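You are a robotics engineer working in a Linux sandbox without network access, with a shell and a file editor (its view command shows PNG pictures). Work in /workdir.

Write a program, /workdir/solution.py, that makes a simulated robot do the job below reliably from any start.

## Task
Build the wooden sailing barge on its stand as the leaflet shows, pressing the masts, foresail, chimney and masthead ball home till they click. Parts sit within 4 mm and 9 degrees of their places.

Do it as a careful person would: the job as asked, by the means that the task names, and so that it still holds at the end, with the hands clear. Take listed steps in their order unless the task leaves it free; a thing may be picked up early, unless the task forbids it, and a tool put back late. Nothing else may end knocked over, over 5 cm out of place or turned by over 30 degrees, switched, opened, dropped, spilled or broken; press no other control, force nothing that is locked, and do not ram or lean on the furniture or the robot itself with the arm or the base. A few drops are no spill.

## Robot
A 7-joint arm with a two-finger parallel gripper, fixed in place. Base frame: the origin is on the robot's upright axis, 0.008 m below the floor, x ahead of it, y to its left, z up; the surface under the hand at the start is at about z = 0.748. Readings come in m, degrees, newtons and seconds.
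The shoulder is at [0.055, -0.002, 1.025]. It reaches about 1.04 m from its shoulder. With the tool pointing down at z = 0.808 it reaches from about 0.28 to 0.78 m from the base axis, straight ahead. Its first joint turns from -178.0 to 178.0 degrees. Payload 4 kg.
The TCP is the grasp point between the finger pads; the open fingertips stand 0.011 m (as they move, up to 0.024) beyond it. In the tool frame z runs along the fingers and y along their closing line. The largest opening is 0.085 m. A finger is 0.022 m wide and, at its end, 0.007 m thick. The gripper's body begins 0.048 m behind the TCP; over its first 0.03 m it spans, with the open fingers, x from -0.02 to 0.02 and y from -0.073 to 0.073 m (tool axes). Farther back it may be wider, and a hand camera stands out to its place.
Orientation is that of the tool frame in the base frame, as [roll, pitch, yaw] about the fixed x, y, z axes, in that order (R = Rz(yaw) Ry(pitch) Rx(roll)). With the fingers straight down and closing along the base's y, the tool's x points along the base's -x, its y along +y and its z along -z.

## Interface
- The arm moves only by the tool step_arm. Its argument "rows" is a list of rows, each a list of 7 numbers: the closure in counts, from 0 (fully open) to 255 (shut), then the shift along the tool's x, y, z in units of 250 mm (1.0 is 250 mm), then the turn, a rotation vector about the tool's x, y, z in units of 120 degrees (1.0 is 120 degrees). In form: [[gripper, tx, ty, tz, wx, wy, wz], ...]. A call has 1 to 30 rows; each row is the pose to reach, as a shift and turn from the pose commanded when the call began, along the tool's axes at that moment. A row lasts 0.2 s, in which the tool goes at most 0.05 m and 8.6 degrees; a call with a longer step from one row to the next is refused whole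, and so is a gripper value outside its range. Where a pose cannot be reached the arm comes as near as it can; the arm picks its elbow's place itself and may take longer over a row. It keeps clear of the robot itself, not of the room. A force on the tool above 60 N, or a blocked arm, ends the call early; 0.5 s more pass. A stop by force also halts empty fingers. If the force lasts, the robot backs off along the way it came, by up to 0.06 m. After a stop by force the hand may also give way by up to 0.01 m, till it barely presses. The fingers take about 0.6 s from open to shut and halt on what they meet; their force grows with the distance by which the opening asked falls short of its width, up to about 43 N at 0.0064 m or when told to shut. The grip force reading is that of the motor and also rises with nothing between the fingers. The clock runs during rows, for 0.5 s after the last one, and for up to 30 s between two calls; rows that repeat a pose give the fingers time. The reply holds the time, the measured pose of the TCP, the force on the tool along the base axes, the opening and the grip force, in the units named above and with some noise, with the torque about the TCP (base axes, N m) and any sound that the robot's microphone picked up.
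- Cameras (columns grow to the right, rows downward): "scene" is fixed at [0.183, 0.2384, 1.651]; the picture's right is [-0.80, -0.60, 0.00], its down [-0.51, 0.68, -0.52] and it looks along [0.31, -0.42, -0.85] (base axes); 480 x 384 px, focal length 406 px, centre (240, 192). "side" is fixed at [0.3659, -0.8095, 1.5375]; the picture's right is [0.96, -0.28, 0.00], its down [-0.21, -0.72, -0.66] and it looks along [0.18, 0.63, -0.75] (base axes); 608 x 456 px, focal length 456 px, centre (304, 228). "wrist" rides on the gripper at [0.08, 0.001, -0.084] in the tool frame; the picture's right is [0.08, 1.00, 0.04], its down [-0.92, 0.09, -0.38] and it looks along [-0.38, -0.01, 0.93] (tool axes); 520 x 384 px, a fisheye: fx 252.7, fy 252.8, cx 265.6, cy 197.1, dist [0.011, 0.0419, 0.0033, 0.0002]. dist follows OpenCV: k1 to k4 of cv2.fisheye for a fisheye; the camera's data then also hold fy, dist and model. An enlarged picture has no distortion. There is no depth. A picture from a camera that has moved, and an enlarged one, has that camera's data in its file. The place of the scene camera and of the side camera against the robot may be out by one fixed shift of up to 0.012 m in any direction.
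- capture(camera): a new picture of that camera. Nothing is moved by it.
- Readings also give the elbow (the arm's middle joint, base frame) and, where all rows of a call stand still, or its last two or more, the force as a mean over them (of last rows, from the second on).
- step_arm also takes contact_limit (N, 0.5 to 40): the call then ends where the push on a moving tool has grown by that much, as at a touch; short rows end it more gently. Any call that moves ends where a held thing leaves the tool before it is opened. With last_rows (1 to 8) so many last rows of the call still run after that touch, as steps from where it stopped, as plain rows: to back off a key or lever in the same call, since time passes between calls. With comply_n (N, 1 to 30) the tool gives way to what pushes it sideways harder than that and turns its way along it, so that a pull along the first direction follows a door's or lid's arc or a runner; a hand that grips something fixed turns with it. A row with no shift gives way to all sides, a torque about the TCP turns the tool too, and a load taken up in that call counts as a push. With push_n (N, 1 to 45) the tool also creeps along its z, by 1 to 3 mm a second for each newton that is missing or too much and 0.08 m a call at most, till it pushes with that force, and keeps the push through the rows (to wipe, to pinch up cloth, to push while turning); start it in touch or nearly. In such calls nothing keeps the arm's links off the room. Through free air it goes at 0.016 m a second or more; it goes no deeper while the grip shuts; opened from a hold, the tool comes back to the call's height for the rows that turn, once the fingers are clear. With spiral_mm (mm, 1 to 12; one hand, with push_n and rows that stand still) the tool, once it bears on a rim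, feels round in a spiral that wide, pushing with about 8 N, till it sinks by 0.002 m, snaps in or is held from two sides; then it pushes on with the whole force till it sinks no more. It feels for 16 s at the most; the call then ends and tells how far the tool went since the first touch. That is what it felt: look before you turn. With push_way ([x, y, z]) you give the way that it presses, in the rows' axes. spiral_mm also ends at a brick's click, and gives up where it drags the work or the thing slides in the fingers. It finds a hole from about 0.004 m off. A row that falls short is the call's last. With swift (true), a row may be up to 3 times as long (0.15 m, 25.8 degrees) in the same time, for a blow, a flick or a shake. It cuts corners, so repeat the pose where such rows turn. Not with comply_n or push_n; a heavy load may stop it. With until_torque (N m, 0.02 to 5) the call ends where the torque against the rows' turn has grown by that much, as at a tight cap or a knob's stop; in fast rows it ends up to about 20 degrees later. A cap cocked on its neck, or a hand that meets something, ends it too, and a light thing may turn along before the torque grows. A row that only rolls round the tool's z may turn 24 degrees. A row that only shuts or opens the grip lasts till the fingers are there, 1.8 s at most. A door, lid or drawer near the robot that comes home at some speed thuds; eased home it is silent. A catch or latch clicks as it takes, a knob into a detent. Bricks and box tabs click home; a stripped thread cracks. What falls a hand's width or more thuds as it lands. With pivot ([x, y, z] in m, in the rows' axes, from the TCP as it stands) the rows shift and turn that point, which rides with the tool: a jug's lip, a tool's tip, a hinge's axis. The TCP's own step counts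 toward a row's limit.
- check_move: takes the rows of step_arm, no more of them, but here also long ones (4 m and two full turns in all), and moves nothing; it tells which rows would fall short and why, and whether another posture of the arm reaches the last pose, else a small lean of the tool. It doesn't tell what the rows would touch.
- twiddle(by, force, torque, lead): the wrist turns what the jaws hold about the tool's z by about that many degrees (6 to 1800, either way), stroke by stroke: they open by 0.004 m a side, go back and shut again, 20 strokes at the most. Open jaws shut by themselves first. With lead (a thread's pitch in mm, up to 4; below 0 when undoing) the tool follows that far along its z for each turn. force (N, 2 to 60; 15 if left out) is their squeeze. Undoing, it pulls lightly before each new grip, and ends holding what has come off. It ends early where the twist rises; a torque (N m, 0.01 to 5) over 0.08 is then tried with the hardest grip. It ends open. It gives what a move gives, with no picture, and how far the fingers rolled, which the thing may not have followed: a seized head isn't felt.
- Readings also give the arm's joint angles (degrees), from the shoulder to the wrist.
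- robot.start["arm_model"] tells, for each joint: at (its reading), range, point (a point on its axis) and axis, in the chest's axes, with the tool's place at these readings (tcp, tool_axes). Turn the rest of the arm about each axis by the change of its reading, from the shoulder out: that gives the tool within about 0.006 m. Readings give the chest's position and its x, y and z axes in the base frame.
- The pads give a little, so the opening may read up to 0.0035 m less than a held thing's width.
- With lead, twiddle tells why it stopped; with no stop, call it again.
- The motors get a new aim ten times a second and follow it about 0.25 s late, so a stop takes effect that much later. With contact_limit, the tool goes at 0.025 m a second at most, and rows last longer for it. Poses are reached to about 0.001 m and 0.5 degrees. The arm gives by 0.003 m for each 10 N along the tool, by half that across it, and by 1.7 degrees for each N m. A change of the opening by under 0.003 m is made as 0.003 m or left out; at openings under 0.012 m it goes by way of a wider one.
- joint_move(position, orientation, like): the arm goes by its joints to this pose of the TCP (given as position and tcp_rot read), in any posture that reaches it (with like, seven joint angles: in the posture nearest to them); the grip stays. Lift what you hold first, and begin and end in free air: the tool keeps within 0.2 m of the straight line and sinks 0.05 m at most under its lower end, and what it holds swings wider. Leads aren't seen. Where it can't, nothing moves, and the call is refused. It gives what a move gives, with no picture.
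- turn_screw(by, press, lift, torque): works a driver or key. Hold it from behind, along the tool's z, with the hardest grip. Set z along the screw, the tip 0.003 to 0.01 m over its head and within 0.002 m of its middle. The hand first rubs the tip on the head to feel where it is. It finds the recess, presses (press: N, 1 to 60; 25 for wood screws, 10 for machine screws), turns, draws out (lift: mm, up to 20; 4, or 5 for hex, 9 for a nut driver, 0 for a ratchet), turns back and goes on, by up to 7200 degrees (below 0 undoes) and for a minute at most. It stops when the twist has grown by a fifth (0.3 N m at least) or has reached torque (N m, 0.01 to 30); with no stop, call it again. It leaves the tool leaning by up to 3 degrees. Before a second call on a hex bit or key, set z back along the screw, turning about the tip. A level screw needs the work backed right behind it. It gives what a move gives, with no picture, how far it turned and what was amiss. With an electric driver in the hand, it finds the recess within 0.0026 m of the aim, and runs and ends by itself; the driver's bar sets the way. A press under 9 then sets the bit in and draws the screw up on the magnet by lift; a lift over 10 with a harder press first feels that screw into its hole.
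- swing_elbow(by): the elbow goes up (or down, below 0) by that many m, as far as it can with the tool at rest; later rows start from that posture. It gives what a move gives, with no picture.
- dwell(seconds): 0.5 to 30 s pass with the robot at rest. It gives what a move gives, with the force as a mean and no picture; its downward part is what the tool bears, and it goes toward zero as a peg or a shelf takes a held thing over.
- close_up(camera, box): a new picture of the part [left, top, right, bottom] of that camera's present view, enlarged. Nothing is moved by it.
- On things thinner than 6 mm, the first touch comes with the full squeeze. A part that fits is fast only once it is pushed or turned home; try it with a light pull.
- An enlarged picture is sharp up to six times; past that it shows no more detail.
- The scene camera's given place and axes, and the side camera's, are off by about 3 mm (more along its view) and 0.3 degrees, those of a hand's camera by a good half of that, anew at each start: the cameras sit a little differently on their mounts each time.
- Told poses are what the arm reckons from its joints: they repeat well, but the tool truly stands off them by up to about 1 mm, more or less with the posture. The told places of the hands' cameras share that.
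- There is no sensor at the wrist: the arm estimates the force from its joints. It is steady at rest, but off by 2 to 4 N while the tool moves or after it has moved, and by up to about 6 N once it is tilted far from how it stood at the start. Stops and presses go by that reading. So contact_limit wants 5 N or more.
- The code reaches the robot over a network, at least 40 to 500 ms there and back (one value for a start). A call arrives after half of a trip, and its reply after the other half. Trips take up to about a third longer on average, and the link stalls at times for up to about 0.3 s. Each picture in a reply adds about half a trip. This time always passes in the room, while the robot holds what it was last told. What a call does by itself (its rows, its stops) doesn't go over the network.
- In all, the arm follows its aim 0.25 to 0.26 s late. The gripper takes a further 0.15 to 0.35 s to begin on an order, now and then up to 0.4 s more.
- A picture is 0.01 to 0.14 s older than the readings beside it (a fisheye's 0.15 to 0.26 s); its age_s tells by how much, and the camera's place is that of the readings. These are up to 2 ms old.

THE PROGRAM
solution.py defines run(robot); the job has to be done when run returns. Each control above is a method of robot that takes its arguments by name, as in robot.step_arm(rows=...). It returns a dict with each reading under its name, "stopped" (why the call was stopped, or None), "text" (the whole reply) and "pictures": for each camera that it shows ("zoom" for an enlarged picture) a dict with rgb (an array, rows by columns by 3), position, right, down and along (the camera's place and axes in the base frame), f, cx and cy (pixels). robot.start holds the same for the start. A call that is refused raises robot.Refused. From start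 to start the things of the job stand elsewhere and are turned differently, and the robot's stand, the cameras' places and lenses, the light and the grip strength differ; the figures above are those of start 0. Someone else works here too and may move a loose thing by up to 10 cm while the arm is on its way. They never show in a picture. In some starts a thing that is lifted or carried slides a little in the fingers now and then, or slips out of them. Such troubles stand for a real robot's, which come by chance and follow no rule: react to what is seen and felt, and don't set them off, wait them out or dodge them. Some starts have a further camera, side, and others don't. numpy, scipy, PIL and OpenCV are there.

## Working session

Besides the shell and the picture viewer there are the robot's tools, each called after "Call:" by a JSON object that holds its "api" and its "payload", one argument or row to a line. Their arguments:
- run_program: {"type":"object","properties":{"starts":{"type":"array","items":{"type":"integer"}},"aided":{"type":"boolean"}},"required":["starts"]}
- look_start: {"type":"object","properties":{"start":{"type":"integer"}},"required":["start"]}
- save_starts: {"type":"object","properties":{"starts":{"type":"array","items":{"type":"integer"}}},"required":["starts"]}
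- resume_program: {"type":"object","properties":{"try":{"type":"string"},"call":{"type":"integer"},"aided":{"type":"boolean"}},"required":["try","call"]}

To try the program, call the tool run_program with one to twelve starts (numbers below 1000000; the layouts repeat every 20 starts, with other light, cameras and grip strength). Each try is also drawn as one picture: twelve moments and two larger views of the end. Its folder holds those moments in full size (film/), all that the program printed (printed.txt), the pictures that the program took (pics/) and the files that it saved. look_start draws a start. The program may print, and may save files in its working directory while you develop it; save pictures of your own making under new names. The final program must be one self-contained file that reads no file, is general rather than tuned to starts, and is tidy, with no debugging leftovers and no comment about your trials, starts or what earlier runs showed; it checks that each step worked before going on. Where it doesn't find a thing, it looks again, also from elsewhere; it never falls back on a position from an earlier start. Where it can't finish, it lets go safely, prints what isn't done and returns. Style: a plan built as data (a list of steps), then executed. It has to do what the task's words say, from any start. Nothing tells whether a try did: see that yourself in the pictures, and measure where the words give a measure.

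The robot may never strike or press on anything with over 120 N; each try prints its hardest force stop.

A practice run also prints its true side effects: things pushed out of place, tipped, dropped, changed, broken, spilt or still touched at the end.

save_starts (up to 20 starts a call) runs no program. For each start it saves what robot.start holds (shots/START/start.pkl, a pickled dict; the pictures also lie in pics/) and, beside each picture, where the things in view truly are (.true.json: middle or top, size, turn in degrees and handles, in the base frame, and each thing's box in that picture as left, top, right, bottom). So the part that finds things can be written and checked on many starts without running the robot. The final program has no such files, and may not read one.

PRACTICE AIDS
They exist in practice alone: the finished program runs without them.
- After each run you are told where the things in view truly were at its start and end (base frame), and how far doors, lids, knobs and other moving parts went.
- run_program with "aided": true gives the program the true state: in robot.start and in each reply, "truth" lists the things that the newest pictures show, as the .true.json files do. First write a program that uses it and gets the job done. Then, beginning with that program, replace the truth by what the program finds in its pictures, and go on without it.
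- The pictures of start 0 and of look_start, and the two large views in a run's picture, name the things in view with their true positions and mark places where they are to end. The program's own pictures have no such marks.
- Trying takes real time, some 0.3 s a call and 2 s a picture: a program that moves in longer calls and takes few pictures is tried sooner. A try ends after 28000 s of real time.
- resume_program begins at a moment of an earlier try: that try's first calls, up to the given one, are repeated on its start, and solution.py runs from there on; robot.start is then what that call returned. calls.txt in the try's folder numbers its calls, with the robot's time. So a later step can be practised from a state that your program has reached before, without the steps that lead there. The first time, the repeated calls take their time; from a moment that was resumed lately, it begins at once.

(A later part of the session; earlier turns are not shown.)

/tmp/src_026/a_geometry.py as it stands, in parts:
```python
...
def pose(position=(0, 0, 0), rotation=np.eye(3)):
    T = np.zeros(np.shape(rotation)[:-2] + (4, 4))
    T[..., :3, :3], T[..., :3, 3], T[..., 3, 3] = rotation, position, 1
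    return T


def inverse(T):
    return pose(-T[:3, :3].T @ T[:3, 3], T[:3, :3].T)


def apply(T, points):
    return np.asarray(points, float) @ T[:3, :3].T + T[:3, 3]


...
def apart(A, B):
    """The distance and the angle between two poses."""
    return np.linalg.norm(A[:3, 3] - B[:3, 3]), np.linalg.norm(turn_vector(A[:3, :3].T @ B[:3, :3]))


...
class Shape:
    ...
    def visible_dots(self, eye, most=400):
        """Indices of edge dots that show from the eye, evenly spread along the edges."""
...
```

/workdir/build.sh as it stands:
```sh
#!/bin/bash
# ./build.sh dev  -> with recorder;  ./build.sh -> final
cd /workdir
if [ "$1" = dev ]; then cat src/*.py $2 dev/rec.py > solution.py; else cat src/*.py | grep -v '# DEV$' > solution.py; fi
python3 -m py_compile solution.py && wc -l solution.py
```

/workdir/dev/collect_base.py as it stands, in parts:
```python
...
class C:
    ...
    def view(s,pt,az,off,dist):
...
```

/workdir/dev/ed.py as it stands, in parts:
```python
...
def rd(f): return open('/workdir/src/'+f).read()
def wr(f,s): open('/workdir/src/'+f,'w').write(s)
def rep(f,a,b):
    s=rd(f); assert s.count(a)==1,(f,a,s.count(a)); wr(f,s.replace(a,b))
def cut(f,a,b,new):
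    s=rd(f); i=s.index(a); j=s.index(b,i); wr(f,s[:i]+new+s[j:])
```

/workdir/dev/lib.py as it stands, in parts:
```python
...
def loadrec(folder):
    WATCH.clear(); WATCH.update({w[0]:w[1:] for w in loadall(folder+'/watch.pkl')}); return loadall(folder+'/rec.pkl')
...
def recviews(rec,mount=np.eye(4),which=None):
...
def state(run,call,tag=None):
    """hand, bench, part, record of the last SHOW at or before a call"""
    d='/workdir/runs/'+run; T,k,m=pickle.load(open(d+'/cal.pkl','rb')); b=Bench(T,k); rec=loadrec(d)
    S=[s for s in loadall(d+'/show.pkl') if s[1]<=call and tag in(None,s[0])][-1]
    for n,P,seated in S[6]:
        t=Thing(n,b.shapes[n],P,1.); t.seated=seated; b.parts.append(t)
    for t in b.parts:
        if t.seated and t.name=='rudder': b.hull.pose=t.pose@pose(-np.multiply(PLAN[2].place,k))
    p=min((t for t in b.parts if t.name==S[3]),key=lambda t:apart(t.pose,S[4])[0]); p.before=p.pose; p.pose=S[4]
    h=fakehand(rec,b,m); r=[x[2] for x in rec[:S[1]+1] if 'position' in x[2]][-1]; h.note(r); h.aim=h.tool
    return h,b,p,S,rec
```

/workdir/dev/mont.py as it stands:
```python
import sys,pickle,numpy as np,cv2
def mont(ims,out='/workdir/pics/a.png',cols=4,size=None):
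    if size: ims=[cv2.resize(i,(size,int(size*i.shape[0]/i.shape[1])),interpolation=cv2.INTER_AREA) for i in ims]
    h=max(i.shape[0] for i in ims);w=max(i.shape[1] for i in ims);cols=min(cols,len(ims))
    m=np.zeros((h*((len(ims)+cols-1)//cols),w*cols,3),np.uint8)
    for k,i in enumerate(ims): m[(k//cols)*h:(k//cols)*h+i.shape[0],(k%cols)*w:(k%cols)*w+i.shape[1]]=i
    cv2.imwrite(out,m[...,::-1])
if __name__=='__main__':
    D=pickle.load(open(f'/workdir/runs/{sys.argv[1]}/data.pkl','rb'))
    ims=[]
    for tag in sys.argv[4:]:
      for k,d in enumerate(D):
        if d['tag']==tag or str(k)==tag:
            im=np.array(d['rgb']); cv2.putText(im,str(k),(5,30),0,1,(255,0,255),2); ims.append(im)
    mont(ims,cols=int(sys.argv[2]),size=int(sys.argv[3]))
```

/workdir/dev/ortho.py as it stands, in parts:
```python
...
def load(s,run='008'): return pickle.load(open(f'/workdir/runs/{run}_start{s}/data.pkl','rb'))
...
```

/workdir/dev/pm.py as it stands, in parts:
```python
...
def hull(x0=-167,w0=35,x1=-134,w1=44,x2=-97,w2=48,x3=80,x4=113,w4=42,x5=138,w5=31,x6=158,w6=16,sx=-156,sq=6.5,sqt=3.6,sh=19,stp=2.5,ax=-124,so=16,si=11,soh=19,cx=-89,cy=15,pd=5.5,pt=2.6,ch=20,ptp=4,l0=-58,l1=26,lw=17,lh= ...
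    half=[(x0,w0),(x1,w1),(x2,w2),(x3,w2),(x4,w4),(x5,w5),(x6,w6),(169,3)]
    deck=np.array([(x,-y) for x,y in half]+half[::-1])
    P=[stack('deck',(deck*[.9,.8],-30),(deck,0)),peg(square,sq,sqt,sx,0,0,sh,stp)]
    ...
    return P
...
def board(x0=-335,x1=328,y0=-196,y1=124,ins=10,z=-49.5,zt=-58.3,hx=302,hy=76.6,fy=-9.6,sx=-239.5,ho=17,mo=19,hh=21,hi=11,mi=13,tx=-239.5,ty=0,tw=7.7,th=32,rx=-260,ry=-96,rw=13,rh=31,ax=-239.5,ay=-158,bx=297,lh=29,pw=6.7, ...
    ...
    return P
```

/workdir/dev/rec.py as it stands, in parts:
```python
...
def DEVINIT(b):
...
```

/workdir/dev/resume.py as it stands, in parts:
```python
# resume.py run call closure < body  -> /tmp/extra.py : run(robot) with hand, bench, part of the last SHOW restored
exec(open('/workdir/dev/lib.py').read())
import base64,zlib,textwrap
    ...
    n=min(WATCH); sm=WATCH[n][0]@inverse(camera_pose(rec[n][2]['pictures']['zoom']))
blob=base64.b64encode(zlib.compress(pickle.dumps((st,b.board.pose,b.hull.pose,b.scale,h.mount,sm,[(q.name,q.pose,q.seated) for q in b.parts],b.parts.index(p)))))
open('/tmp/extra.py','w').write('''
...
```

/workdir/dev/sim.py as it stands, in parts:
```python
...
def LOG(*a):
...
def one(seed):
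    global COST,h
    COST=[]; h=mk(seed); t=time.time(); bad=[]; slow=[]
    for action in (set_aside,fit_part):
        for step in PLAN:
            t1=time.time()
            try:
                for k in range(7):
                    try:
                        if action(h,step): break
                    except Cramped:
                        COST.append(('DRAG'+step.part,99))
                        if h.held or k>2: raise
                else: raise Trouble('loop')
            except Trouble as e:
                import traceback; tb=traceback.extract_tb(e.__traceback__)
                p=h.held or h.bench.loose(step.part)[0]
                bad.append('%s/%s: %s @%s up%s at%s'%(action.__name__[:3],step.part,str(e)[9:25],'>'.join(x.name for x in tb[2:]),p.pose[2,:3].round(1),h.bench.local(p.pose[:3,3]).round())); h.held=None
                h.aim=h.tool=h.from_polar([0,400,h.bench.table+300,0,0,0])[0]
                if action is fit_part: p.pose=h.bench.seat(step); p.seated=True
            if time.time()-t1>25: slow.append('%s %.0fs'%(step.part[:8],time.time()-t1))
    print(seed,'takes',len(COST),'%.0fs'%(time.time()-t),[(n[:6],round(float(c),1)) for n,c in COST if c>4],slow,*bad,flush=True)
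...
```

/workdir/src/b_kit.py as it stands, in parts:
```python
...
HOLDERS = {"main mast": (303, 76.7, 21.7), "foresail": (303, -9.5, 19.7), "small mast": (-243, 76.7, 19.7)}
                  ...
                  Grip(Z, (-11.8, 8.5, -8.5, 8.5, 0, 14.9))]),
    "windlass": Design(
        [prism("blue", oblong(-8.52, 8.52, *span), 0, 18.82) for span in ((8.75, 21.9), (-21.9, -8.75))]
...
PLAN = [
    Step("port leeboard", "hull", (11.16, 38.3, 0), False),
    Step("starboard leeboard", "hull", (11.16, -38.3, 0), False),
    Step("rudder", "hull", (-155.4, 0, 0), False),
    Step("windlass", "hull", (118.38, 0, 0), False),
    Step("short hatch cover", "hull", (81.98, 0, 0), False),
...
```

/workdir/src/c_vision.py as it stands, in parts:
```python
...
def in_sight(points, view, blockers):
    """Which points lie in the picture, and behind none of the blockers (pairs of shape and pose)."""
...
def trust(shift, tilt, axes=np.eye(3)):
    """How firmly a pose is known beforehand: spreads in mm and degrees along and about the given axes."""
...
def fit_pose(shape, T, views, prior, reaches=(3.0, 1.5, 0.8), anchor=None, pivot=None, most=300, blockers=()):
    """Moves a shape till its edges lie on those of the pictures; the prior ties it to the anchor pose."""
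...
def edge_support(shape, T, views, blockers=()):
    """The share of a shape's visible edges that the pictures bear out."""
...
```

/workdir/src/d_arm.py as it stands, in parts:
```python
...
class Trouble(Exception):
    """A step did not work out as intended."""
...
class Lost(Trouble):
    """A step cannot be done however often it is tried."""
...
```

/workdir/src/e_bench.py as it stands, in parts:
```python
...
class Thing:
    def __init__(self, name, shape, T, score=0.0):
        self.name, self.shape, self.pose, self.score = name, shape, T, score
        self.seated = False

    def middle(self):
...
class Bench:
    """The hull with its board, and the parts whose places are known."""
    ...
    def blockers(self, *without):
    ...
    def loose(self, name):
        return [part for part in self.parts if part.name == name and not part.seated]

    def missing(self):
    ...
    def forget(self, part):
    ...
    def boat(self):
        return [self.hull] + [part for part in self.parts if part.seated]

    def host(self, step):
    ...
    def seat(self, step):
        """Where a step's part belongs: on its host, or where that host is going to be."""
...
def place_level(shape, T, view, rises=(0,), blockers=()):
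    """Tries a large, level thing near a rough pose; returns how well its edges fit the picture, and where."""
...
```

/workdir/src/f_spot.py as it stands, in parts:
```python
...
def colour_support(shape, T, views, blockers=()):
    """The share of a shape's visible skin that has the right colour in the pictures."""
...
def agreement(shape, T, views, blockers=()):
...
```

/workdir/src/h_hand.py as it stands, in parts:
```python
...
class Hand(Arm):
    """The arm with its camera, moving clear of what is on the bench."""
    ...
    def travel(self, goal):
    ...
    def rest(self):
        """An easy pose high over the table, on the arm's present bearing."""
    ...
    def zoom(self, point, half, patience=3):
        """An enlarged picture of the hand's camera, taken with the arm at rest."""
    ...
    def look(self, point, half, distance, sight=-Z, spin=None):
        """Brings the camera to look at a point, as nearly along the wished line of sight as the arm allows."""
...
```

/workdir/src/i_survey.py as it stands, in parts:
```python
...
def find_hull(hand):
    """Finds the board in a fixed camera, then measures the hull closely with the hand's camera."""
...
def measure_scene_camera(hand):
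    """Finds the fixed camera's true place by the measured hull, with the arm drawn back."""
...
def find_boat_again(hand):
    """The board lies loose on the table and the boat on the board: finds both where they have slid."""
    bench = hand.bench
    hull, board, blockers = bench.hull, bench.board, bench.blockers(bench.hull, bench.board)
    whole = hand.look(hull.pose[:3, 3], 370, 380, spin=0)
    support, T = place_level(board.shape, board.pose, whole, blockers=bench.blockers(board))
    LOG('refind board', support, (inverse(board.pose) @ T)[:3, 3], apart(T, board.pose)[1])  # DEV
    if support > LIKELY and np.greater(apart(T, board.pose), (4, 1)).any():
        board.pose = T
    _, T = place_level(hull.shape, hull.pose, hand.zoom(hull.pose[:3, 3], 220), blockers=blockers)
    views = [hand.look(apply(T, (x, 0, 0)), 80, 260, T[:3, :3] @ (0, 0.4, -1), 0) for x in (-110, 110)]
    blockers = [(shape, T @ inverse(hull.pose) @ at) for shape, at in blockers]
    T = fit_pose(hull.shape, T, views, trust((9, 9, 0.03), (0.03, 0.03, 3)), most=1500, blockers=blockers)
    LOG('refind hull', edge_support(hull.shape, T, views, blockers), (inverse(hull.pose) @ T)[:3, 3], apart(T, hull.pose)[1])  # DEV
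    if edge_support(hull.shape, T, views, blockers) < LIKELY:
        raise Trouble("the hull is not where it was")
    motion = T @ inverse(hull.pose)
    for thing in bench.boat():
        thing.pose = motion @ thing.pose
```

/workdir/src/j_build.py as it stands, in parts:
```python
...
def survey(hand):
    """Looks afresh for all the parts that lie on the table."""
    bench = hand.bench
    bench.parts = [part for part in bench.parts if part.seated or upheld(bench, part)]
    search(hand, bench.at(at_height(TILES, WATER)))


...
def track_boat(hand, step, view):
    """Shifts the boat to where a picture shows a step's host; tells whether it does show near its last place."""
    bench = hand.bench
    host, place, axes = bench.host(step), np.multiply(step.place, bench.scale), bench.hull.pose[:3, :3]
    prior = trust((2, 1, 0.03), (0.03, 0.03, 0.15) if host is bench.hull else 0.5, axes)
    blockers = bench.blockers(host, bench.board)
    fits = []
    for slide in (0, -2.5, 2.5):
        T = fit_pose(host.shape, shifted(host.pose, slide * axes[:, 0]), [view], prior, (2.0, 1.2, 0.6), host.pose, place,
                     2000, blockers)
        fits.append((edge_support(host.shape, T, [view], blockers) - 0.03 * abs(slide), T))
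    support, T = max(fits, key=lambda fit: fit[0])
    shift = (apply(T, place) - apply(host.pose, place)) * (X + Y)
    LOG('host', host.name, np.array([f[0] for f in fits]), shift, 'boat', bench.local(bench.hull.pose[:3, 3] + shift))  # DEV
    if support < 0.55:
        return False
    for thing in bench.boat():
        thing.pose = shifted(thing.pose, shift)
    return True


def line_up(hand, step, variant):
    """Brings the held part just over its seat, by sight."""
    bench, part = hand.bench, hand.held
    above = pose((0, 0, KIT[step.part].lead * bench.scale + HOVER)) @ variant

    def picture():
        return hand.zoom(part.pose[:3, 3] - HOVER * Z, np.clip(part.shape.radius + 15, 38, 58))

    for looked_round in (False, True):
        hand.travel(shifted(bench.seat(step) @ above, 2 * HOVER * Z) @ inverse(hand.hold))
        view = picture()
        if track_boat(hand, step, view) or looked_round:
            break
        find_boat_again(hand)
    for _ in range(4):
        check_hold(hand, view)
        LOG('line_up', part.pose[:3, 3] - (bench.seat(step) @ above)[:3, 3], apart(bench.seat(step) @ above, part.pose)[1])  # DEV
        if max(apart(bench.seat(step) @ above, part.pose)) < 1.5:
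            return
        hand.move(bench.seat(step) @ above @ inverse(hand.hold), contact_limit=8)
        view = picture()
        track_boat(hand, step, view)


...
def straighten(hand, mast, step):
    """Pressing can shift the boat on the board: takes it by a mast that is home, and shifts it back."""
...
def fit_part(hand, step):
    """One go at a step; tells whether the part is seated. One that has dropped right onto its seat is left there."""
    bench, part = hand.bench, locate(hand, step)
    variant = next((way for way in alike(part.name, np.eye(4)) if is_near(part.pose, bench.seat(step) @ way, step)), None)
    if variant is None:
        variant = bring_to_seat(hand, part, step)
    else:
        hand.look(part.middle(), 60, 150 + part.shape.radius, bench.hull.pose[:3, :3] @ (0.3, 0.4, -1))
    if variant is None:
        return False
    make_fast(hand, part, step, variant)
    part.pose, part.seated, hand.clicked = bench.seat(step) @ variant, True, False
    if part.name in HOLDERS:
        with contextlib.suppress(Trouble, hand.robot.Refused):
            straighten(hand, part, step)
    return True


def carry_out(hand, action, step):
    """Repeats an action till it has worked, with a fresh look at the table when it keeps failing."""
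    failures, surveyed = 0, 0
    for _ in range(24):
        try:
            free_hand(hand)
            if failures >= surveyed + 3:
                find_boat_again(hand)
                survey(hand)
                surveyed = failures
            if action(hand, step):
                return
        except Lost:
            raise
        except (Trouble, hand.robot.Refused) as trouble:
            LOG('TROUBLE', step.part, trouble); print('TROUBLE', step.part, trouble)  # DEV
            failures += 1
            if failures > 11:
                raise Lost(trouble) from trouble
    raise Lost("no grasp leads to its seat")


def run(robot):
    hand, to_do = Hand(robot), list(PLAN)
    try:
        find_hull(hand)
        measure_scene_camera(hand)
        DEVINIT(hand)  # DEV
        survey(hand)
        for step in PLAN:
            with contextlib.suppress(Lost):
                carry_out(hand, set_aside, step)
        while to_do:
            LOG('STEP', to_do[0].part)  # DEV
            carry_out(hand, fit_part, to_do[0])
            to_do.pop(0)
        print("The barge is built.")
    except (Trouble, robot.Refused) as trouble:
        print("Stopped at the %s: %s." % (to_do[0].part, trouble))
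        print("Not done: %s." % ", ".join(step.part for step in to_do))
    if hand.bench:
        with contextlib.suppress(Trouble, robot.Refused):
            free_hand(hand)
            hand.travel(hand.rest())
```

```bash
cd /workdir && cat > dev/t_seated.py <<'EOF'
exec(open('/workdir/dev/lib.py').read())
import collections
R=collections.defaultdict(list)
for run in sys.argv[1:]:
    d='/workdir/runs/'+run; T,k,m=pickle.load(open(d+'/cal.pkl','rb')); b=Bench(T,k); rec=loadrec(d)
    S=[]; f=open(d+'/show.pkl','rb')
    while True:
        try: S.append(pickle.load(f))
        except Exception: break
    for tag,no,vs,name,P,score,parts in S:
        if name not in HOLDERS or tag!='hold': continue
        b.parts=[]
        for n,Q,s in parts:
            b.parts.append(Thing(n,b.shapes[n],Q)); b.parts[-1].seated=s
        r=[p for p in b.parts if p.name=='rudder'][0]; b.hull.pose=r.pose@pose((155.4*k,0,0))
        for n,v in recviews(rec,m,vs).items():
            for p in b.parts:
                if not p.seated: continue
                sh,bl=p.shape,b.blockers(p,b.board)
                share=in_sight(apply(p.pose,sh.dots[sh.visible_dots(apply(inverse(p.pose),v.eye),200)]),v,bl).mean()
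                if share>0.3:
                    F=fit_pose(sh,p.pose,[v],trust(1,2),(2.0,1.2,0.6),blockers=bl)
                    e,c=edge_support(sh,F,[v],bl),colour_support(sh,F,[v],bl); a=e*min(1,.3+c)
                    R[p.name,rec[n][1]['camera']].append(a)
                    if a<0.5 or (run.endswith('105') and p.name=='windlass'): print(run,n,rec[n][1]['camera'],p.name,'share %.2f edge %.2f col %.2f agr %.2f moved %.1f %.1f'%(share,e,c,a,*apart(F,p.pose)))
for k,v in sorted(R.items()): print(k,len(v),np.percentile(v,[0,5,50]).round(2))
EOF
python3 dev/t_seated.py 035_start105 035_start11{2,3,4,5,6,7,8,9} 2>&1 | tail -70
```

```text
035_start114 696 scene barrel share 0.69 edge 0.50 col 0.86 agr 0.50 moved 0.5 1.0
035_start114 704 scene short hatch cover share 0.54 edge 0.37 col 0.45 agr 0.28 moved 0.6 1.0
035_start114 704 scene barrel share 0.87 edge 0.47 col 0.86 agr 0.47 moved 0.6 0.2
035_start114 708 scene short hatch cover share 0.65 edge 0.40 col 0.50 agr 0.32 moved 0.6 1.0
035_start114 712 scene short hatch cover share 0.66 edge 0.37 col 0.50 agr 0.30 moved 0.6 1.0
035_start114 720 scene short hatch cover share 0.54 edge 0.39 col 0.47 agr 0.30 moved 0.7 1.3
035_start114 720 scene barrel share 0.87 edge 0.49 col 0.86 agr 0.49 moved 0.5 0.3
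035_start114 724 scene short hatch cover share 0.64 edge 0.40 col 0.46 agr 0.30 moved 0.6 1.0
035_start114 724 scene barrel share 0.74 edge 0.48 col 0.86 agr 0.48 moved 0.4 0.5
035_start114 731 scene short hatch cover share 0.71 edge 0.37 col 0.48 agr 0.29 moved 0.6 1.2
035_start115 450 scene short hatch cover share 0.86 edge 0.52 col 0.50 agr 0.42 moved 0.7 1.7
035_start115 453 scene short hatch cover share 0.77 edge 0.53 col 0.53 agr 0.44 moved 0.4 1.4
035_start115 484 scene short hatch cover share 0.67 edge 0.45 col 0.48 agr 0.35 moved 0.3 1.4
035_start115 487 scene short hatch cover share 0.44 edge 0.41 col 0.40 agr 0.29 moved 1.0 1.7
035_start115 490 scene barrel share 0.84 edge 0.45 col 0.90 agr 0.45 moved 0.8 0.2
035_start115 490 scene short hatch cover share 0.58 edge 0.46 col 0.49 agr 0.36 moved 0.6 1.1
035_start116 543 scene short hatch cover share 0.44 edge 0.16 col 0.27 agr 0.09 moved 0.4 1.2
035_start116 543 scene windlass share 0.88 edge 0.24 col 0.73 agr 0.24 moved 0.6 0.3
035_start116 543 scene lifebuoy share 0.72 edge 0.24 col 0.78 agr 0.24 moved 0.4 1.0
035_start116 546 scene short hatch cover share 0.93 edge 0.49 col 0.60 agr 0.44 moved 0.6 1.2
035_start116 548 wrist short hatch cover share 0.38 edge 0.75 col 0.32 agr 0.47 moved 0.9 0.5
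035_start116 549 scene short hatch cover share 0.93 edge 0.50 col 0.61 agr 0.45 moved 0.4 1.0
035_start116 600 scene short hatch cover share 0.80 edge 0.50 col 0.61 agr 0.45 moved 0.9 1.1
035_start116 600 scene barrel share 0.86 edge 0.48 col 0.89 agr 0.48 moved 0.8 0.6
035_start116 600 scene windlass share 0.69 edge 0.51 col 0.67 agr 0.49 moved 1.5 0.4
035_start116 604 scene short hatch cover share 0.75 edge 0.50 col 0.58 agr 0.44 moved 1.0 0.9
035_start116 604 scene windlass share 0.69 edge 0.51 col 0.67 agr 0.50 moved 1.7 0.2
035_start116 607 scene short hatch cover share 0.75 edge 0.49 col 0.59 agr 0.43 moved 1.2 1.3
035_start116 610 scene short hatch cover share 0.75 edge 0.49 col 0.58 agr 0.43 moved 1.2 1.2
035_start117 405 scene short hatch cover share 0.55 edge 0.50 col 0.44 agr 0.37 moved 0.8 1.7
035_start117 409 scene short hatch cover share 0.86 edge 0.51 col 0.46 agr 0.39 moved 0.6 1.1
035_start117 412 scene short hatch cover share 0.86 edge 0.52 col 0.47 agr 0.40 moved 0.6 1.4
035_start117 443 scene barrel share 0.75 edge 0.42 col 0.84 agr 0.42 moved 0.5 0.4
035_start117 443 scene short hatch cover share 0.67 edge 0.49 col 0.48 agr 0.39 moved 0.7 1.3
035_start117 446 scene short hatch cover share 0.43 edge 0.41 col 0.43 agr 0.30 moved 0.9 1.6
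035_start117 449 scene short hatch cover share 0.60 edge 0.53 col 0.51 agr 0.43 moved 0.8 1.4
035_start118 469 scene short hatch cover share 0.93 edge 0.53 col 0.56 agr 0.46 moved 0.5 0.9
035_start118 473 scene short hatch cover share 0.93 edge 0.54 col 0.55 agr 0.46 moved 0.5 0.9
035_start118 500 scene short hatch cover share 0.79 edge 0.49 col 0.56 agr 0.42 moved 0.6 1.0
035_start118 504 scene short hatch cover share 0.79 edge 0.51 col 0.52 agr 0.42 moved 0.8 0.6
035_start118 533 scene short hatch cover share 0.57 edge 0.50 col 0.50 agr 0.40 moved 0.9 0.8
035_start119 484 wrist short hatch cover share 0.40 edge 0.77 col 0.34 agr 0.49 moved 0.9 0.7
035_start119 485 scene short hatch cover share 0.87 edge 0.56 col 0.48 agr 0.43 moved 0.7 1.6
035_start119 487 wrist short hatch cover share 0.53 edge 0.72 col 0.36 agr 0.47 moved 0.8 0.7
035_start119 488 scene short hatch cover share 0.87 edge 0.59 col 0.47 agr 0.45 moved 0.7 1.7
035_start119 511 scene short hatch cover share 0.66 edge 0.58 col 0.51 agr 0.47 moved 1.0 1.4
035_start119 514 scene short hatch cover share 0.42 edge 0.53 col 0.38 agr 0.36 moved 0.9 1.7
035_start119 518 scene short hatch cover share 0.58 edge 0.58 col 0.55 agr 0.49 moved 0.9 1.7
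('barrel', 'scene') 224 [0.42 0.5  0.67]
('barrel', 'wrist') 44 [0.55 0.58 0.82]
('chimney', 'scene') 54 [0.64 0.68 0.78]
('chimney', 'wrist') 17 [0.04 0.52 0.82]
('deck cabin', 'scene') 57 [0.7  0.73 0.81]
('deck cabin', 'wrist') 14 [0.83 0.85 0.92]
('foresail', 'scene') 35 [0.72 0.73 0.86]
('foresail', 'wrist') 3 [0.88 0.88 0.89]
('lifebuoy', 'scene') 64 [0.24 0.46 0.67]
('lifebuoy', 'wrist') 25 [0.82 0.82 0.88]
('long hatch cover', 'scene') 49 [0.56 0.65 0.77]
('long hatch cover', 'wrist') 1 [0.7 0.7 0.7]
('main mast', 'scene') 16 [0.78 0.78 0.82]
('port leeboard', 'scene') 32 [0.38 0.43 0.58]
('port leeboard', 'wrist') 27 [0.77 0.77 0.83]
('rudder', 'scene') 49 [0.49 0.52 0.66]
('rudder', 'wrist') 18 [0.72 0.73 0.84]
('short hatch cover', 'scene') 63 [0.09 0.29 0.42]
('short hatch cover', 'wrist') 27 [0.43 0.45 0.57]
('starboard leeboard', 'scene') 50 [0.59 0.72 0.77]
('windlass', 'scene') 48 [0.2  0.24 0.69]
('windlass', 'wrist') 17 [0.13 0.17 0.85]
```

```bash
cd /workdir && sed -n '/^class Shape/,$p' src/a_geometry.py
```

```text
class Shape:
    """A rigid thing made of pieces: its edges for fitting and its skin for colours and collisions."""

    def __init__(self, pieces, scale=1.0, spacing=1.0):
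        self.pieces = [p._replace(rings=p.rings * scale) for p in pieces]
        self.edges = np.concatenate([piece_edges(p) for p in self.pieces])
        start, end, first, second = self.edges.transpose(1, 0, 2)
        count = np.maximum(1, np.round(np.linalg.norm(end - start, axis=1) / spacing)).astype(int)
        self.edge_of = np.repeat(np.arange(len(count)), count)
        self.share = np.concatenate([(np.arange(n) + 0.5) / n for n in count])[:, None]
        self.dots = start[self.edge_of] + self.share * (end - start)[self.edge_of]
        self.tangents = unit(end - start)[self.edge_of]
        self.lengths = (np.linalg.norm(end - start, axis=1) / count)[self.edge_of]
        self.sharp = (first * second).sum(1) < np.cos(np.radians(35))
        bodies = [p for p in self.pieces if p.kind != "mark"]
        self.solids = [p.rings.reshape(-1, 3) for p in bodies]
        self.walls = [np.unique(ConvexHull(p.rings.reshape(-1, 3)).equations.round(4), axis=0)
                      for p in bodies if p.kind == "solid"]
        self.corners = np.concatenate(self.solids)
        self.middle = (self.corners.min(0) + self.corners.max(0)) / 2
        self.radius = np.linalg.norm(self.corners - self.middle, axis=1).max()
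        skins = [piece_skin(p, 2.0 * spacing) for p in bodies]
        skin, normals = (np.concatenate(a) for a in zip(*skins))
        colours = np.concatenate([[p.colour] * len(s[0]) for p, s in zip(bodies, skins)])
        outside = ~self.contains(skin + 0.3 * normals)
        self.skin, self.normals, self.colours = skin[outside], normals[outside], colours[outside]
        self.cloud = thinned(np.concatenate([self.corners, self.dots[self.sharp[self.edge_of]], self.skin]), 3.5)
        self.boxes = np.array([np.c_[solid.min(0), solid.max(0)] for solid in self.solids])

    def contains(self, points, margin=0.0):
        inside = np.zeros(len(points), bool)
        for walls in self.walls:
            inside |= (points @ walls[:, :3].T + walls[:, 3]).max(1) < margin
        return inside

    def hides(self, points, eye, margin=-0.15):
        """Which of the points this shape hides from the eye; all in the shape's own frame."""
        hidden = np.zeros(len(points), bool)
        for walls in self.walls:
            here = walls[:, :3] @ points.T + walls[:, 3:] - margin
            rate = (walls[:, :3] @ eye + walls[:, 3] - margin)[:, None] - here + 1e-9
            crossing = -here / rate
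            hidden |= np.where(rate < 0, crossing, 0).max(0, initial=0) < np.where(rate > 0, crossing, 1).min(0)
        return hidden

    def visible_dots(self, eye, most=400):
        """Indices of edge dots that show from the eye, evenly spread along the edges."""
        sight = unit(eye - self.edges[:, 0])
        first, second = (self.edges[:, 2] * sight).sum(1), (self.edges[:, 3] * sight).sum(1)
        outline = (first > 0) != (second > 0)
        index = np.flatnonzero((outline | (self.sharp & (np.minimum(first, second) > 0.08)))[self.edge_of])
        run = np.cumsum(self.lengths[index])
        index = index[np.unique(np.searchsorted(run, (np.arange(most) + 0.5) / most * run[-1]))]
        return index[~self.hides(self.dots[index], eye)]
```

```bash
cd /workdir && cat > /tmp/e.py <<'EOF'
exec(open('/workdir/dev/ed.py').read())
rep('e_bench.py', '''        self.seated = False
''', '''        self.seated_by = None
''')
rep('e_bench.py', 'part.name == name and not part.seated]', 'part.name == name and not part.seated_by]')
rep('e_bench.py', '''for part in self.parts if part.seated]
''', '''for part in self.parts if part.seated_by]

    def due(self):
        """The steps whose parts are not on their seats."""
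        return [step for step in PLAN if all(part.seated_by is not step for part in self.parts)]
''')
rep('j_build.py', 'if part.seated or upheld', 'if part.seated_by or upheld')
s=rd('i_survey.py')
wr('i_survey.py', s+'''def is_amiss(bench, part, views):
    """Whether pictures show the place where a part was seated, but not the part."""
    shape, blockers = part.shape, bench.blockers(part, bench.board)

    def is_open(view):
        dots = shape.dots[shape.visible_dots(apply(inverse(part.pose), view.eye))]
        return in_sight(apply(part.pose, dots), view, blockers).mean() > 0.4

    views = list(filter(is_open, views))
    fits = [fit_pose(shape, part.pose, views, trust(reach / 2, 2), (reach, 1.2, 0.6), blockers=blockers) for reach in (1.5, 4)]
    if views: LOG('amiss?', part.name, len(views), *['%.2f/%.2f/%.1f' % (edge_support(shape, T, views, blockers), colour_support(shape, T, views, blockers), apart(T, part.pose)[0]) for T in fits])  # DEV
    return bool(views) and all(apart(T, part.pose)[0] > 5 or agreement(shape, T, views, blockers) < 0.38 for T in fits)


def look_over(hand):
    """Finds the boat again and sees whether the parts that only sit on it are still there; if not, they are due again."""
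    bench = hand.bench
    whole = find_boat_again(hand)
    if bench.missing():
        return
    for part in bench.boat()[1:]:
        if not part.seated_by.clicks and is_amiss(bench, part, [whole]):
            sights = [bench.hull.pose[:3, :3] @ (0, slope, -1) for slope in (0.2, 0.8)]
            if is_amiss(bench, part, [hand.look(part.middle(), 70, 230, sight) for sight in sights]):
                LOG('GONE', part.name); print('GONE', part.name)  # DEV
                bench.forget(part)


''')
rep('i_survey.py', '''finds both where they have slid."""''', '''finds both, and returns a view of the boat."""''')
rep('i_survey.py', '''    whole = hand.look(hull.pose[:3, 3], 370, 380, spin=0)
    support, T = place_level(board.shape, board.pose, whole, blockers''', '''    wide = hand.look(hull.pose[:3, 3], 370, 380, spin=0)
    support, T = place_level(board.shape, board.pose, wide, blockers''')
rep('i_survey.py', '''    _, T = place_level(hull.shape, hull.pose, hand.zoom(hull.pose[:3, 3], 220), blockers=blockers)
''', '''    whole = hand.zoom(hull.pose[:3, 3], 220)
    _, T = place_level(hull.shape, hull.pose, whole, blockers=blockers)
''')
rep('i_survey.py', '''        thing.pose = motion @ thing.pose
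''', '''        thing.pose = motion @ thing.pose
    return whole
''')
rep('j_build.py', '''    host, place, axes = bench.host(step), np.multiply(step.place, bench.scale), bench.hull.pose[:3, :3]
''', '''    host, place, axes = bench.host(step), np.multiply(step.place, bench.scale), bench.hull.pose[:3, :3]
''')
rep('j_build.py', '''    """Brings the held part just over its seat, by sight."""''', '''    """Brings the held part just over its seat, by sight; before one that clicks, those that it shuts in are checked."""''')
rep('j_build.py', '''    for looked_round in (False, True):''', '''    def in_order():
        views = [hand.zoom(part.pose[:3, 3], 150)] if step.clicks else []
        return not any(is_amiss(bench, other, views) for other in bench.boat()[1:] if not other.seated_by.clicks)

    for looked_round in (False, True):''')
rep('j_build.py', '''        if track_boat(hand, step, view) or looked_round:
            break
        find_boat_again(hand)
''', '''        if (track_boat(hand, step, view) and in_order()) or looked_round:
            break
        look_over(hand)
        if bench.due()[0] is not step:
            raise Trouble("an earlier part has left its seat")
''')
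rep('j_build.py', '''    part.pose, part.seated, hand.clicked = bench.seat(step) @ variant, True, False
    if part.name in HOLDERS:
        with contextlib.suppress(Trouble, hand.robot.Refused):
            straighten(hand, part, step)
''', '''    part.pose, part.seated_by, hand.clicked = bench.seat(step) @ variant, step, False
    with contextlib.suppress(Trouble, hand.robot.Refused):
        if part.name in HOLDERS:
            straighten(hand, part, step)
    with contextlib.suppress(Trouble, hand.robot.Refused):
        if step.clicks:
            look_over(hand)
''')
rep('j_build.py', '''    """Repeats an action till it has worked, with a fresh look at the table when it keeps failing."""
    failures, surveyed = 0, 0
''', '''    """Repeats an action till it has worked or an earlier step is due again; looks afresh when it keeps failing."""
    failures, surveyed, due = 0, 0, hand.bench.due()
''')
rep('j_build.py', '''            if action(hand, step):
''', '''            if hand.bench.due() != due or action(hand, step):
''')
cut('j_build.py', 'def run(robot):', '    if hand.bench:\n', '''def build(hand):
    find_hull(hand)
    measure_scene_camera(hand)
    DEVINIT(hand)  # DEV
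    survey(hand)
    for step in PLAN:
        with contextlib.suppress(Lost):
            carry_out(hand, set_aside, step)
    for _ in range(2 * len(PLAN)):
        if not hand.bench.due():
            return
        LOG('STEP', hand.bench.due()[0].part)  # DEV
        carry_out(hand, fit_part, hand.bench.due()[0])
    raise Lost("parts keep leaving their seats")


def run(robot):
    hand = Hand(robot)
    try:
        build(hand)
        print("The barge is built.")
    except (Trouble, robot.Refused) as trouble:
        left = [step.part for step in (hand.bench.due() if hand.bench else PLAN)]
        print("Stopped: %s. Not done: %s." % (trouble, ", ".join(left)))
''')
EOF
python3 /tmp/e.py; sed -i 's/q\.seated)/bool(q.seated_by))/' dev/rec.py; sed -i 's/p\.seated=True/p.seated_by=step/' dev/sim.py; sed -i 's/p\.seated=True/p.seated_by=s/' dev/simmast.py; grep -n "seated" dev/*.py | cut -c1-220; sed -n 20,58p dev/sim.py | cut -c1-170; cat dev/resume.py | cut -c1-250
```

```text
dev/lib.py:57:    for n,P,seated in S[6]:
dev/lib.py:58:        t=Thing(n,b.shapes[n],P,1.); t.seated=seated; b.parts.append(t)
dev/lib.py:60:        if t.seated and t.name=='rudder': b.hull.pose=t.pose@pose(-np.multiply(PLAN[2].place,k))
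dev/rec.py:19:    _pk.dump((tag, _DEV['rec'].n, [v.n for v in views], p.name, p.pose, p.score, [(q.name, q.pose, bool(q.seated_by)) for q in b.parts]), _DEV['show']); _DEV['show'].flush()
dev/rests.py:12:        for q in b.parts: q.seated=q.score==0 and abs(q.pose[2,3]-b.water)>1
dev/resume.py:9:blob=base64.b64encode(zlib.compress(pickle.dumps((st,b.board.pose,b.hull.pose,b.scale,h.mount,sm,[(q.name,q.pose,q.seated) for q in b.parts],b.parts.index(p)))))
dev/resume.py:17:    for n,P,seated in parts:
dev/resume.py:18:        bench.parts.append(Thing(n,bench.shapes[n],P,1.)); bench.parts[-1].seated=seated
dev/sim.py:81:                if action is fit_part: p.pose=h.bench.seat(step); p.seated_by=step
dev/simmast.py:13:            p=b.loose(s.part)[0]; p.pose=b.seat(s); p.seated_by=s
dev/t_seated.py:14:            b.parts.append(Thing(n,b.shapes[n],Q)); b.parts[-1].seated=s
dev/t_seated.py:18:                if not p.seated: continue
dev/why.py:17:    for s in PLAN[:PLAN.index(step)]: q=b.loose(s.part)[0]; q.pose=b.seat(s); q.seated=True
            else: r=up
            p=b.at((rng.uniform(-400,400),rng.uniform(-330,-65),0)); yaw=rng.uniform(0,360)
            if name=='topsail':
                p=apply(T@inverse(LAY[seed%40][0]),np.array(ts['centre'])*1000)+rng.normal(size=3)*it
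                if seed<40: yaw=ts['yaw']
            P=pose(p,turn(Z,yaw)@r)@pose(-sh.middle); P=shifted(P,-b.height(apply(P,sh.corners)).min()*Z); t=Thing(name,sh,P,1.)
            ob=np.concatenate([q.cloud() for q in b.things(b.board)]+[(lambda f:f[f[:,2]>b.water+3])(b.obstacles())])
            if cKDTree(ob[:,:2]).query(t.cloud()[:,:2])[0].min()>(3 if name=='topsail' else 14) and np.linalg.norm(p[:2])>345: break
        b.parts.append(t)
    h.aim=h.tool=h.from_polar([0,400,b.table+300,0,0,0])[0]; h.joints=np.zeros(7); h.want=0
    return h
def _follow(s,poses,**o):
    s.aim=s.tool=poses[-1]; s.opening=FULL_OPENING*(1-s.closure/255)
    if s.closure==255: s.opening=max(0,s.want-0.4)
    if 'push_n' in o: s.clicked=s.clicked or not s.held or np.random.random()<.15
    return True
Arm.follow=_follow
def _jump(s,goal,cocked=False):
    s.aim=s.tool=goal; s.cocked=cocked
    if cocked: COST.append(('COCK',s.strain(goal,8,True)))
Arm.jump=_jump
Hand.zoom=lambda s,*a:None
def recognise(*a): pass
def track_boat(*a): return True
def survey(*a): pass
def find_boat_again(*a): pass
def check_hold(*a): pass
def sits(hand,part,step,variant): part.pose=hand.bench.seat(step)@variant; return True
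_ap=approach
def approach(hand,*a):
    m=_ap(hand,*a); hand.want=m.width; COST.append((a[0].name,m.cost)); return m
_pd=put_down
def put_down(hand,move):
    p=hand.held; _pd(hand,move); T=move.goal
    if p.name not in HOLDERS:
        ups=np.concatenate([alike(p.name,pose(rotation=rest))[:,2,:3] for rest in rest_turns(p.name)])@T[:3,:3].T
        T=turned_about(T,apply(T,p.shape.middle),turn_onto(ups[ups[:,2].argmax()],Z)); T=shifted(T,-hand.bench.height(apply(T,p.shape.corners)).min()*Z)
        if apart(T,move.goal)[1]>3: COST.append(('TIP',apart(T,move.goal)[1]))
    p.pose=T
# resume.py run call closure < body  -> /tmp/extra.py : run(robot) with hand, bench, part of the last SHOW restored
exec(open('/workdir/dev/lib.py').read())
import base64,zlib,textwrap
h,b,p,S,rec=state(sys.argv[1],int(sys.argv[2]))
st=dict(rec[0][2]); st['pictures']={k:dict(pic(v),rgb=np.zeros_like(pic(v)['rgb'])) for k,v in st['pictures'].items()}
sm=None
if WATCH:
    n=min(WATCH); sm=WATCH[n][0]@inverse(camera_pose(rec[n][2]['pictures']['zoom']))
blob=base64.b64encode(zlib.compress(pickle.dumps((st,b.board.pose,b.hull.pose,b.scale,h.mount,sm,[(q.name,q.pose,q.seated) for q in b.parts],b.parts.index(p)))))
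open('/tmp/extra.py','w').write('''

def run(robot):
    import pickle,zlib,base64
    st,B,H,k,m,sm,parts,i=pickle.loads(zlib.decompress(base64.b64decode(%r)))
    now=robot.start; robot.start=st; hand=Hand(robot); hand.note(now); hand.aim=hand.tool; hand.closure=%s
    hand.mount,hand.scene_mount=m,sm; bench=hand.bench=Bench(B,k); bench.hull.pose=H
    for n,P,seated in parts:
        bench.parts.append(Thing(n,bench.shapes[n],P,1.)); bench.parts[-1].seated=seated
    part=bench.parts[i]; step=[s for s in PLAN if s.part==part.name][0]; DEVINIT(hand)
'''%(blob,sys.argv[3])+textwrap.indent(sys.stdin.read(),'    '))
```

```bash
cd /workdir && python3 - <<'EOF'
s=open('dev/resume.py').read()
s=s.replace("bench.parts.append(Thing(n,bench.shapes[n],P,1.)); bench.parts[-1].seated=seated\n","""bench.parts.append(Thing(n,bench.shapes[n],P,1.))
        if seated: bench.parts[-1].seated_by=min((s for s in PLAN if s.part==n),key=lambda s:apart(bench.seat(s),P)[0])
""")
open('dev/resume.py','w').write(s)
s=open('dev/sim.py').read()
s=s.replace("def find_boat_again(*a): pass\n","def find_boat_again(*a): pass\ndef is_amiss(*a): return False\n")
open('dev/sim.py','w').write(s)
EOF
python3 dev/resume.py 035_start105 436 255 <<'EOF'
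hand.held=part; hand.hold=hand.taken=inverse(hand.tool)@part.pose; hand.width=3.58
print(part.name,[s.part for s in bench.due()])
for _ in range(10):
    if not bench.due(): break
    LOG('STEP', bench.due()[0].part)
    carry_out(hand, fit_part, bench.due()[0])
hand.travel(hand.rest())
EOF
./build.sh dev /tmp/extra.py; sed -n 433,437p runs/035_start105/calls.txt | cut -c1-100
```

```text
2362 solution.py
433 798.0 s step_arm
434 799.5 s step_arm
435 799.7 s close_up
436 800.0 s close_up
437 801.7 s swing_elbow
```

Call:
{"api": "resume_program", "payload": {
  "try": "035_start105",
  "call": 434
}}

```text
start 105: the program ran to its end; ended at 1015 s after 114 calls; force stops 1, the hardest at 79 N; side effects: barge windlass is still touched; picture: runs/036_start105/film.png
truly, at the start (base frame, m): rudder middle [0.57, 0.086, 0.77], turned 114.0 degrees; leeboard middle [0.5, 0.09, 0.757], turned 46.0 degrees; leeboard middle [0.648, -0.363, 0.757], turned 26.0 degrees; deck cabin middle [0.535, 0.252, 0.76], turned -1.0 degrees; long hatch cover middle [0.393, -0.182, 0.754], turned 83.0 degrees; toy barrel middle [0.63, -0.005, 0.76], turned 50.0 degrees; toy barrel middle [0.494, -0.065, 0.751], turned 98.0 degrees; toy barrel middle [0.456, -0.122, 0.751], turned 122.0 degrees; toy barrel middle [0.531, -0.36, 0.751], turned -9.0 degrees; short hatch cover middle [0.541, -0.182, 0.762], turned 15.0 degrees; lifebuoy middle [0.6, -0.211, 0.754], turned -155.0 degrees; windlass middle [0.584, -0.462, 0.75], turned -113.0 degrees; topsail middle [0.696, 0.134, 0.762], turned 40.0 degrees; stove chimney middle [0.482, 0.194, 0.747], turned 4.0 degrees; small mast middle [0.764, 0.183, 0.799], turned -84.0 degrees; main mast middle [0.82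, -0.325, 0.832], turned -84.0 degrees
truly, at the end (base frame, m): rudder middle [0.465, 0.046, 0.748], turned -122.0 degrees; leeboard middle [0.411, -0.214, 0.782], turned -80.0 degrees; leeboard middle [0.492, -0.198, 0.783], turned -78.0 degrees; deck cabin middle [0.438, -0.139, 0.804], turned -79.0 degrees; long hatch cover middle [0.451, -0.207, 0.803], turned -79.0 degrees; toy barrel middle [0.449, -0.196, 0.815], turned 164.0 degrees; toy barrel middle [0.445, -0.174, 0.815], turned 80.0 degrees; toy barrel middle [0.453, -0.217, 0.815], turned 73.0 degrees; toy barrel middle [0.557, -0.089, 0.758], turned -107.0 degrees; short hatch cover middle [0.488, -0.467, 0.754], turned -150.0 degrees; lifebuoy middle [0.475, -0.241, 0.813], turned 74.0 degrees; windlass middle [0.413, -0.189, 1.026], turned -134.0 degrees; topsail middle [0.405, -0.52, 0.745], turned -76.0 degrees; stove chimney middle [0.438, -0.139, 0.822], turned 27.0 degrees; small mast middle [0.765, 0.183, 0.799], turned -84.0 degrees; main mast middle [0.82, -0.325, 0.832], turned -84.0 degrees
foresail ['foresail', 'main mast', 'small mast', 'topsail', 'masthead ball']
GONE windlass
TROUBLE foresail an earlier part has left its seat
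TROUBLE windlass the hull is not where it was
Traceback (most recent call last):
  File "solution.py", line 2360, in run
    try: _run(rec)
         ~~~~^^^^^
  File "solution.py", line 2301, in run
    carry_out(hand, fit_part, bench.due()[0])
    ~~~~~~~~~^^^^^^^^^^^^^^^^^^^^^^^^^^^^^^^^
  File "solution.py", line 2240, in carry_out
    free_hand(hand)
    ~~~~~~~~~^^^^^^
  File "solution.py", line 1989, in free_hand
    raise Lost("it cannot be put down")
<run_path>.Lost: it cannot be put down

calls 114 real 280 cpu 14
```

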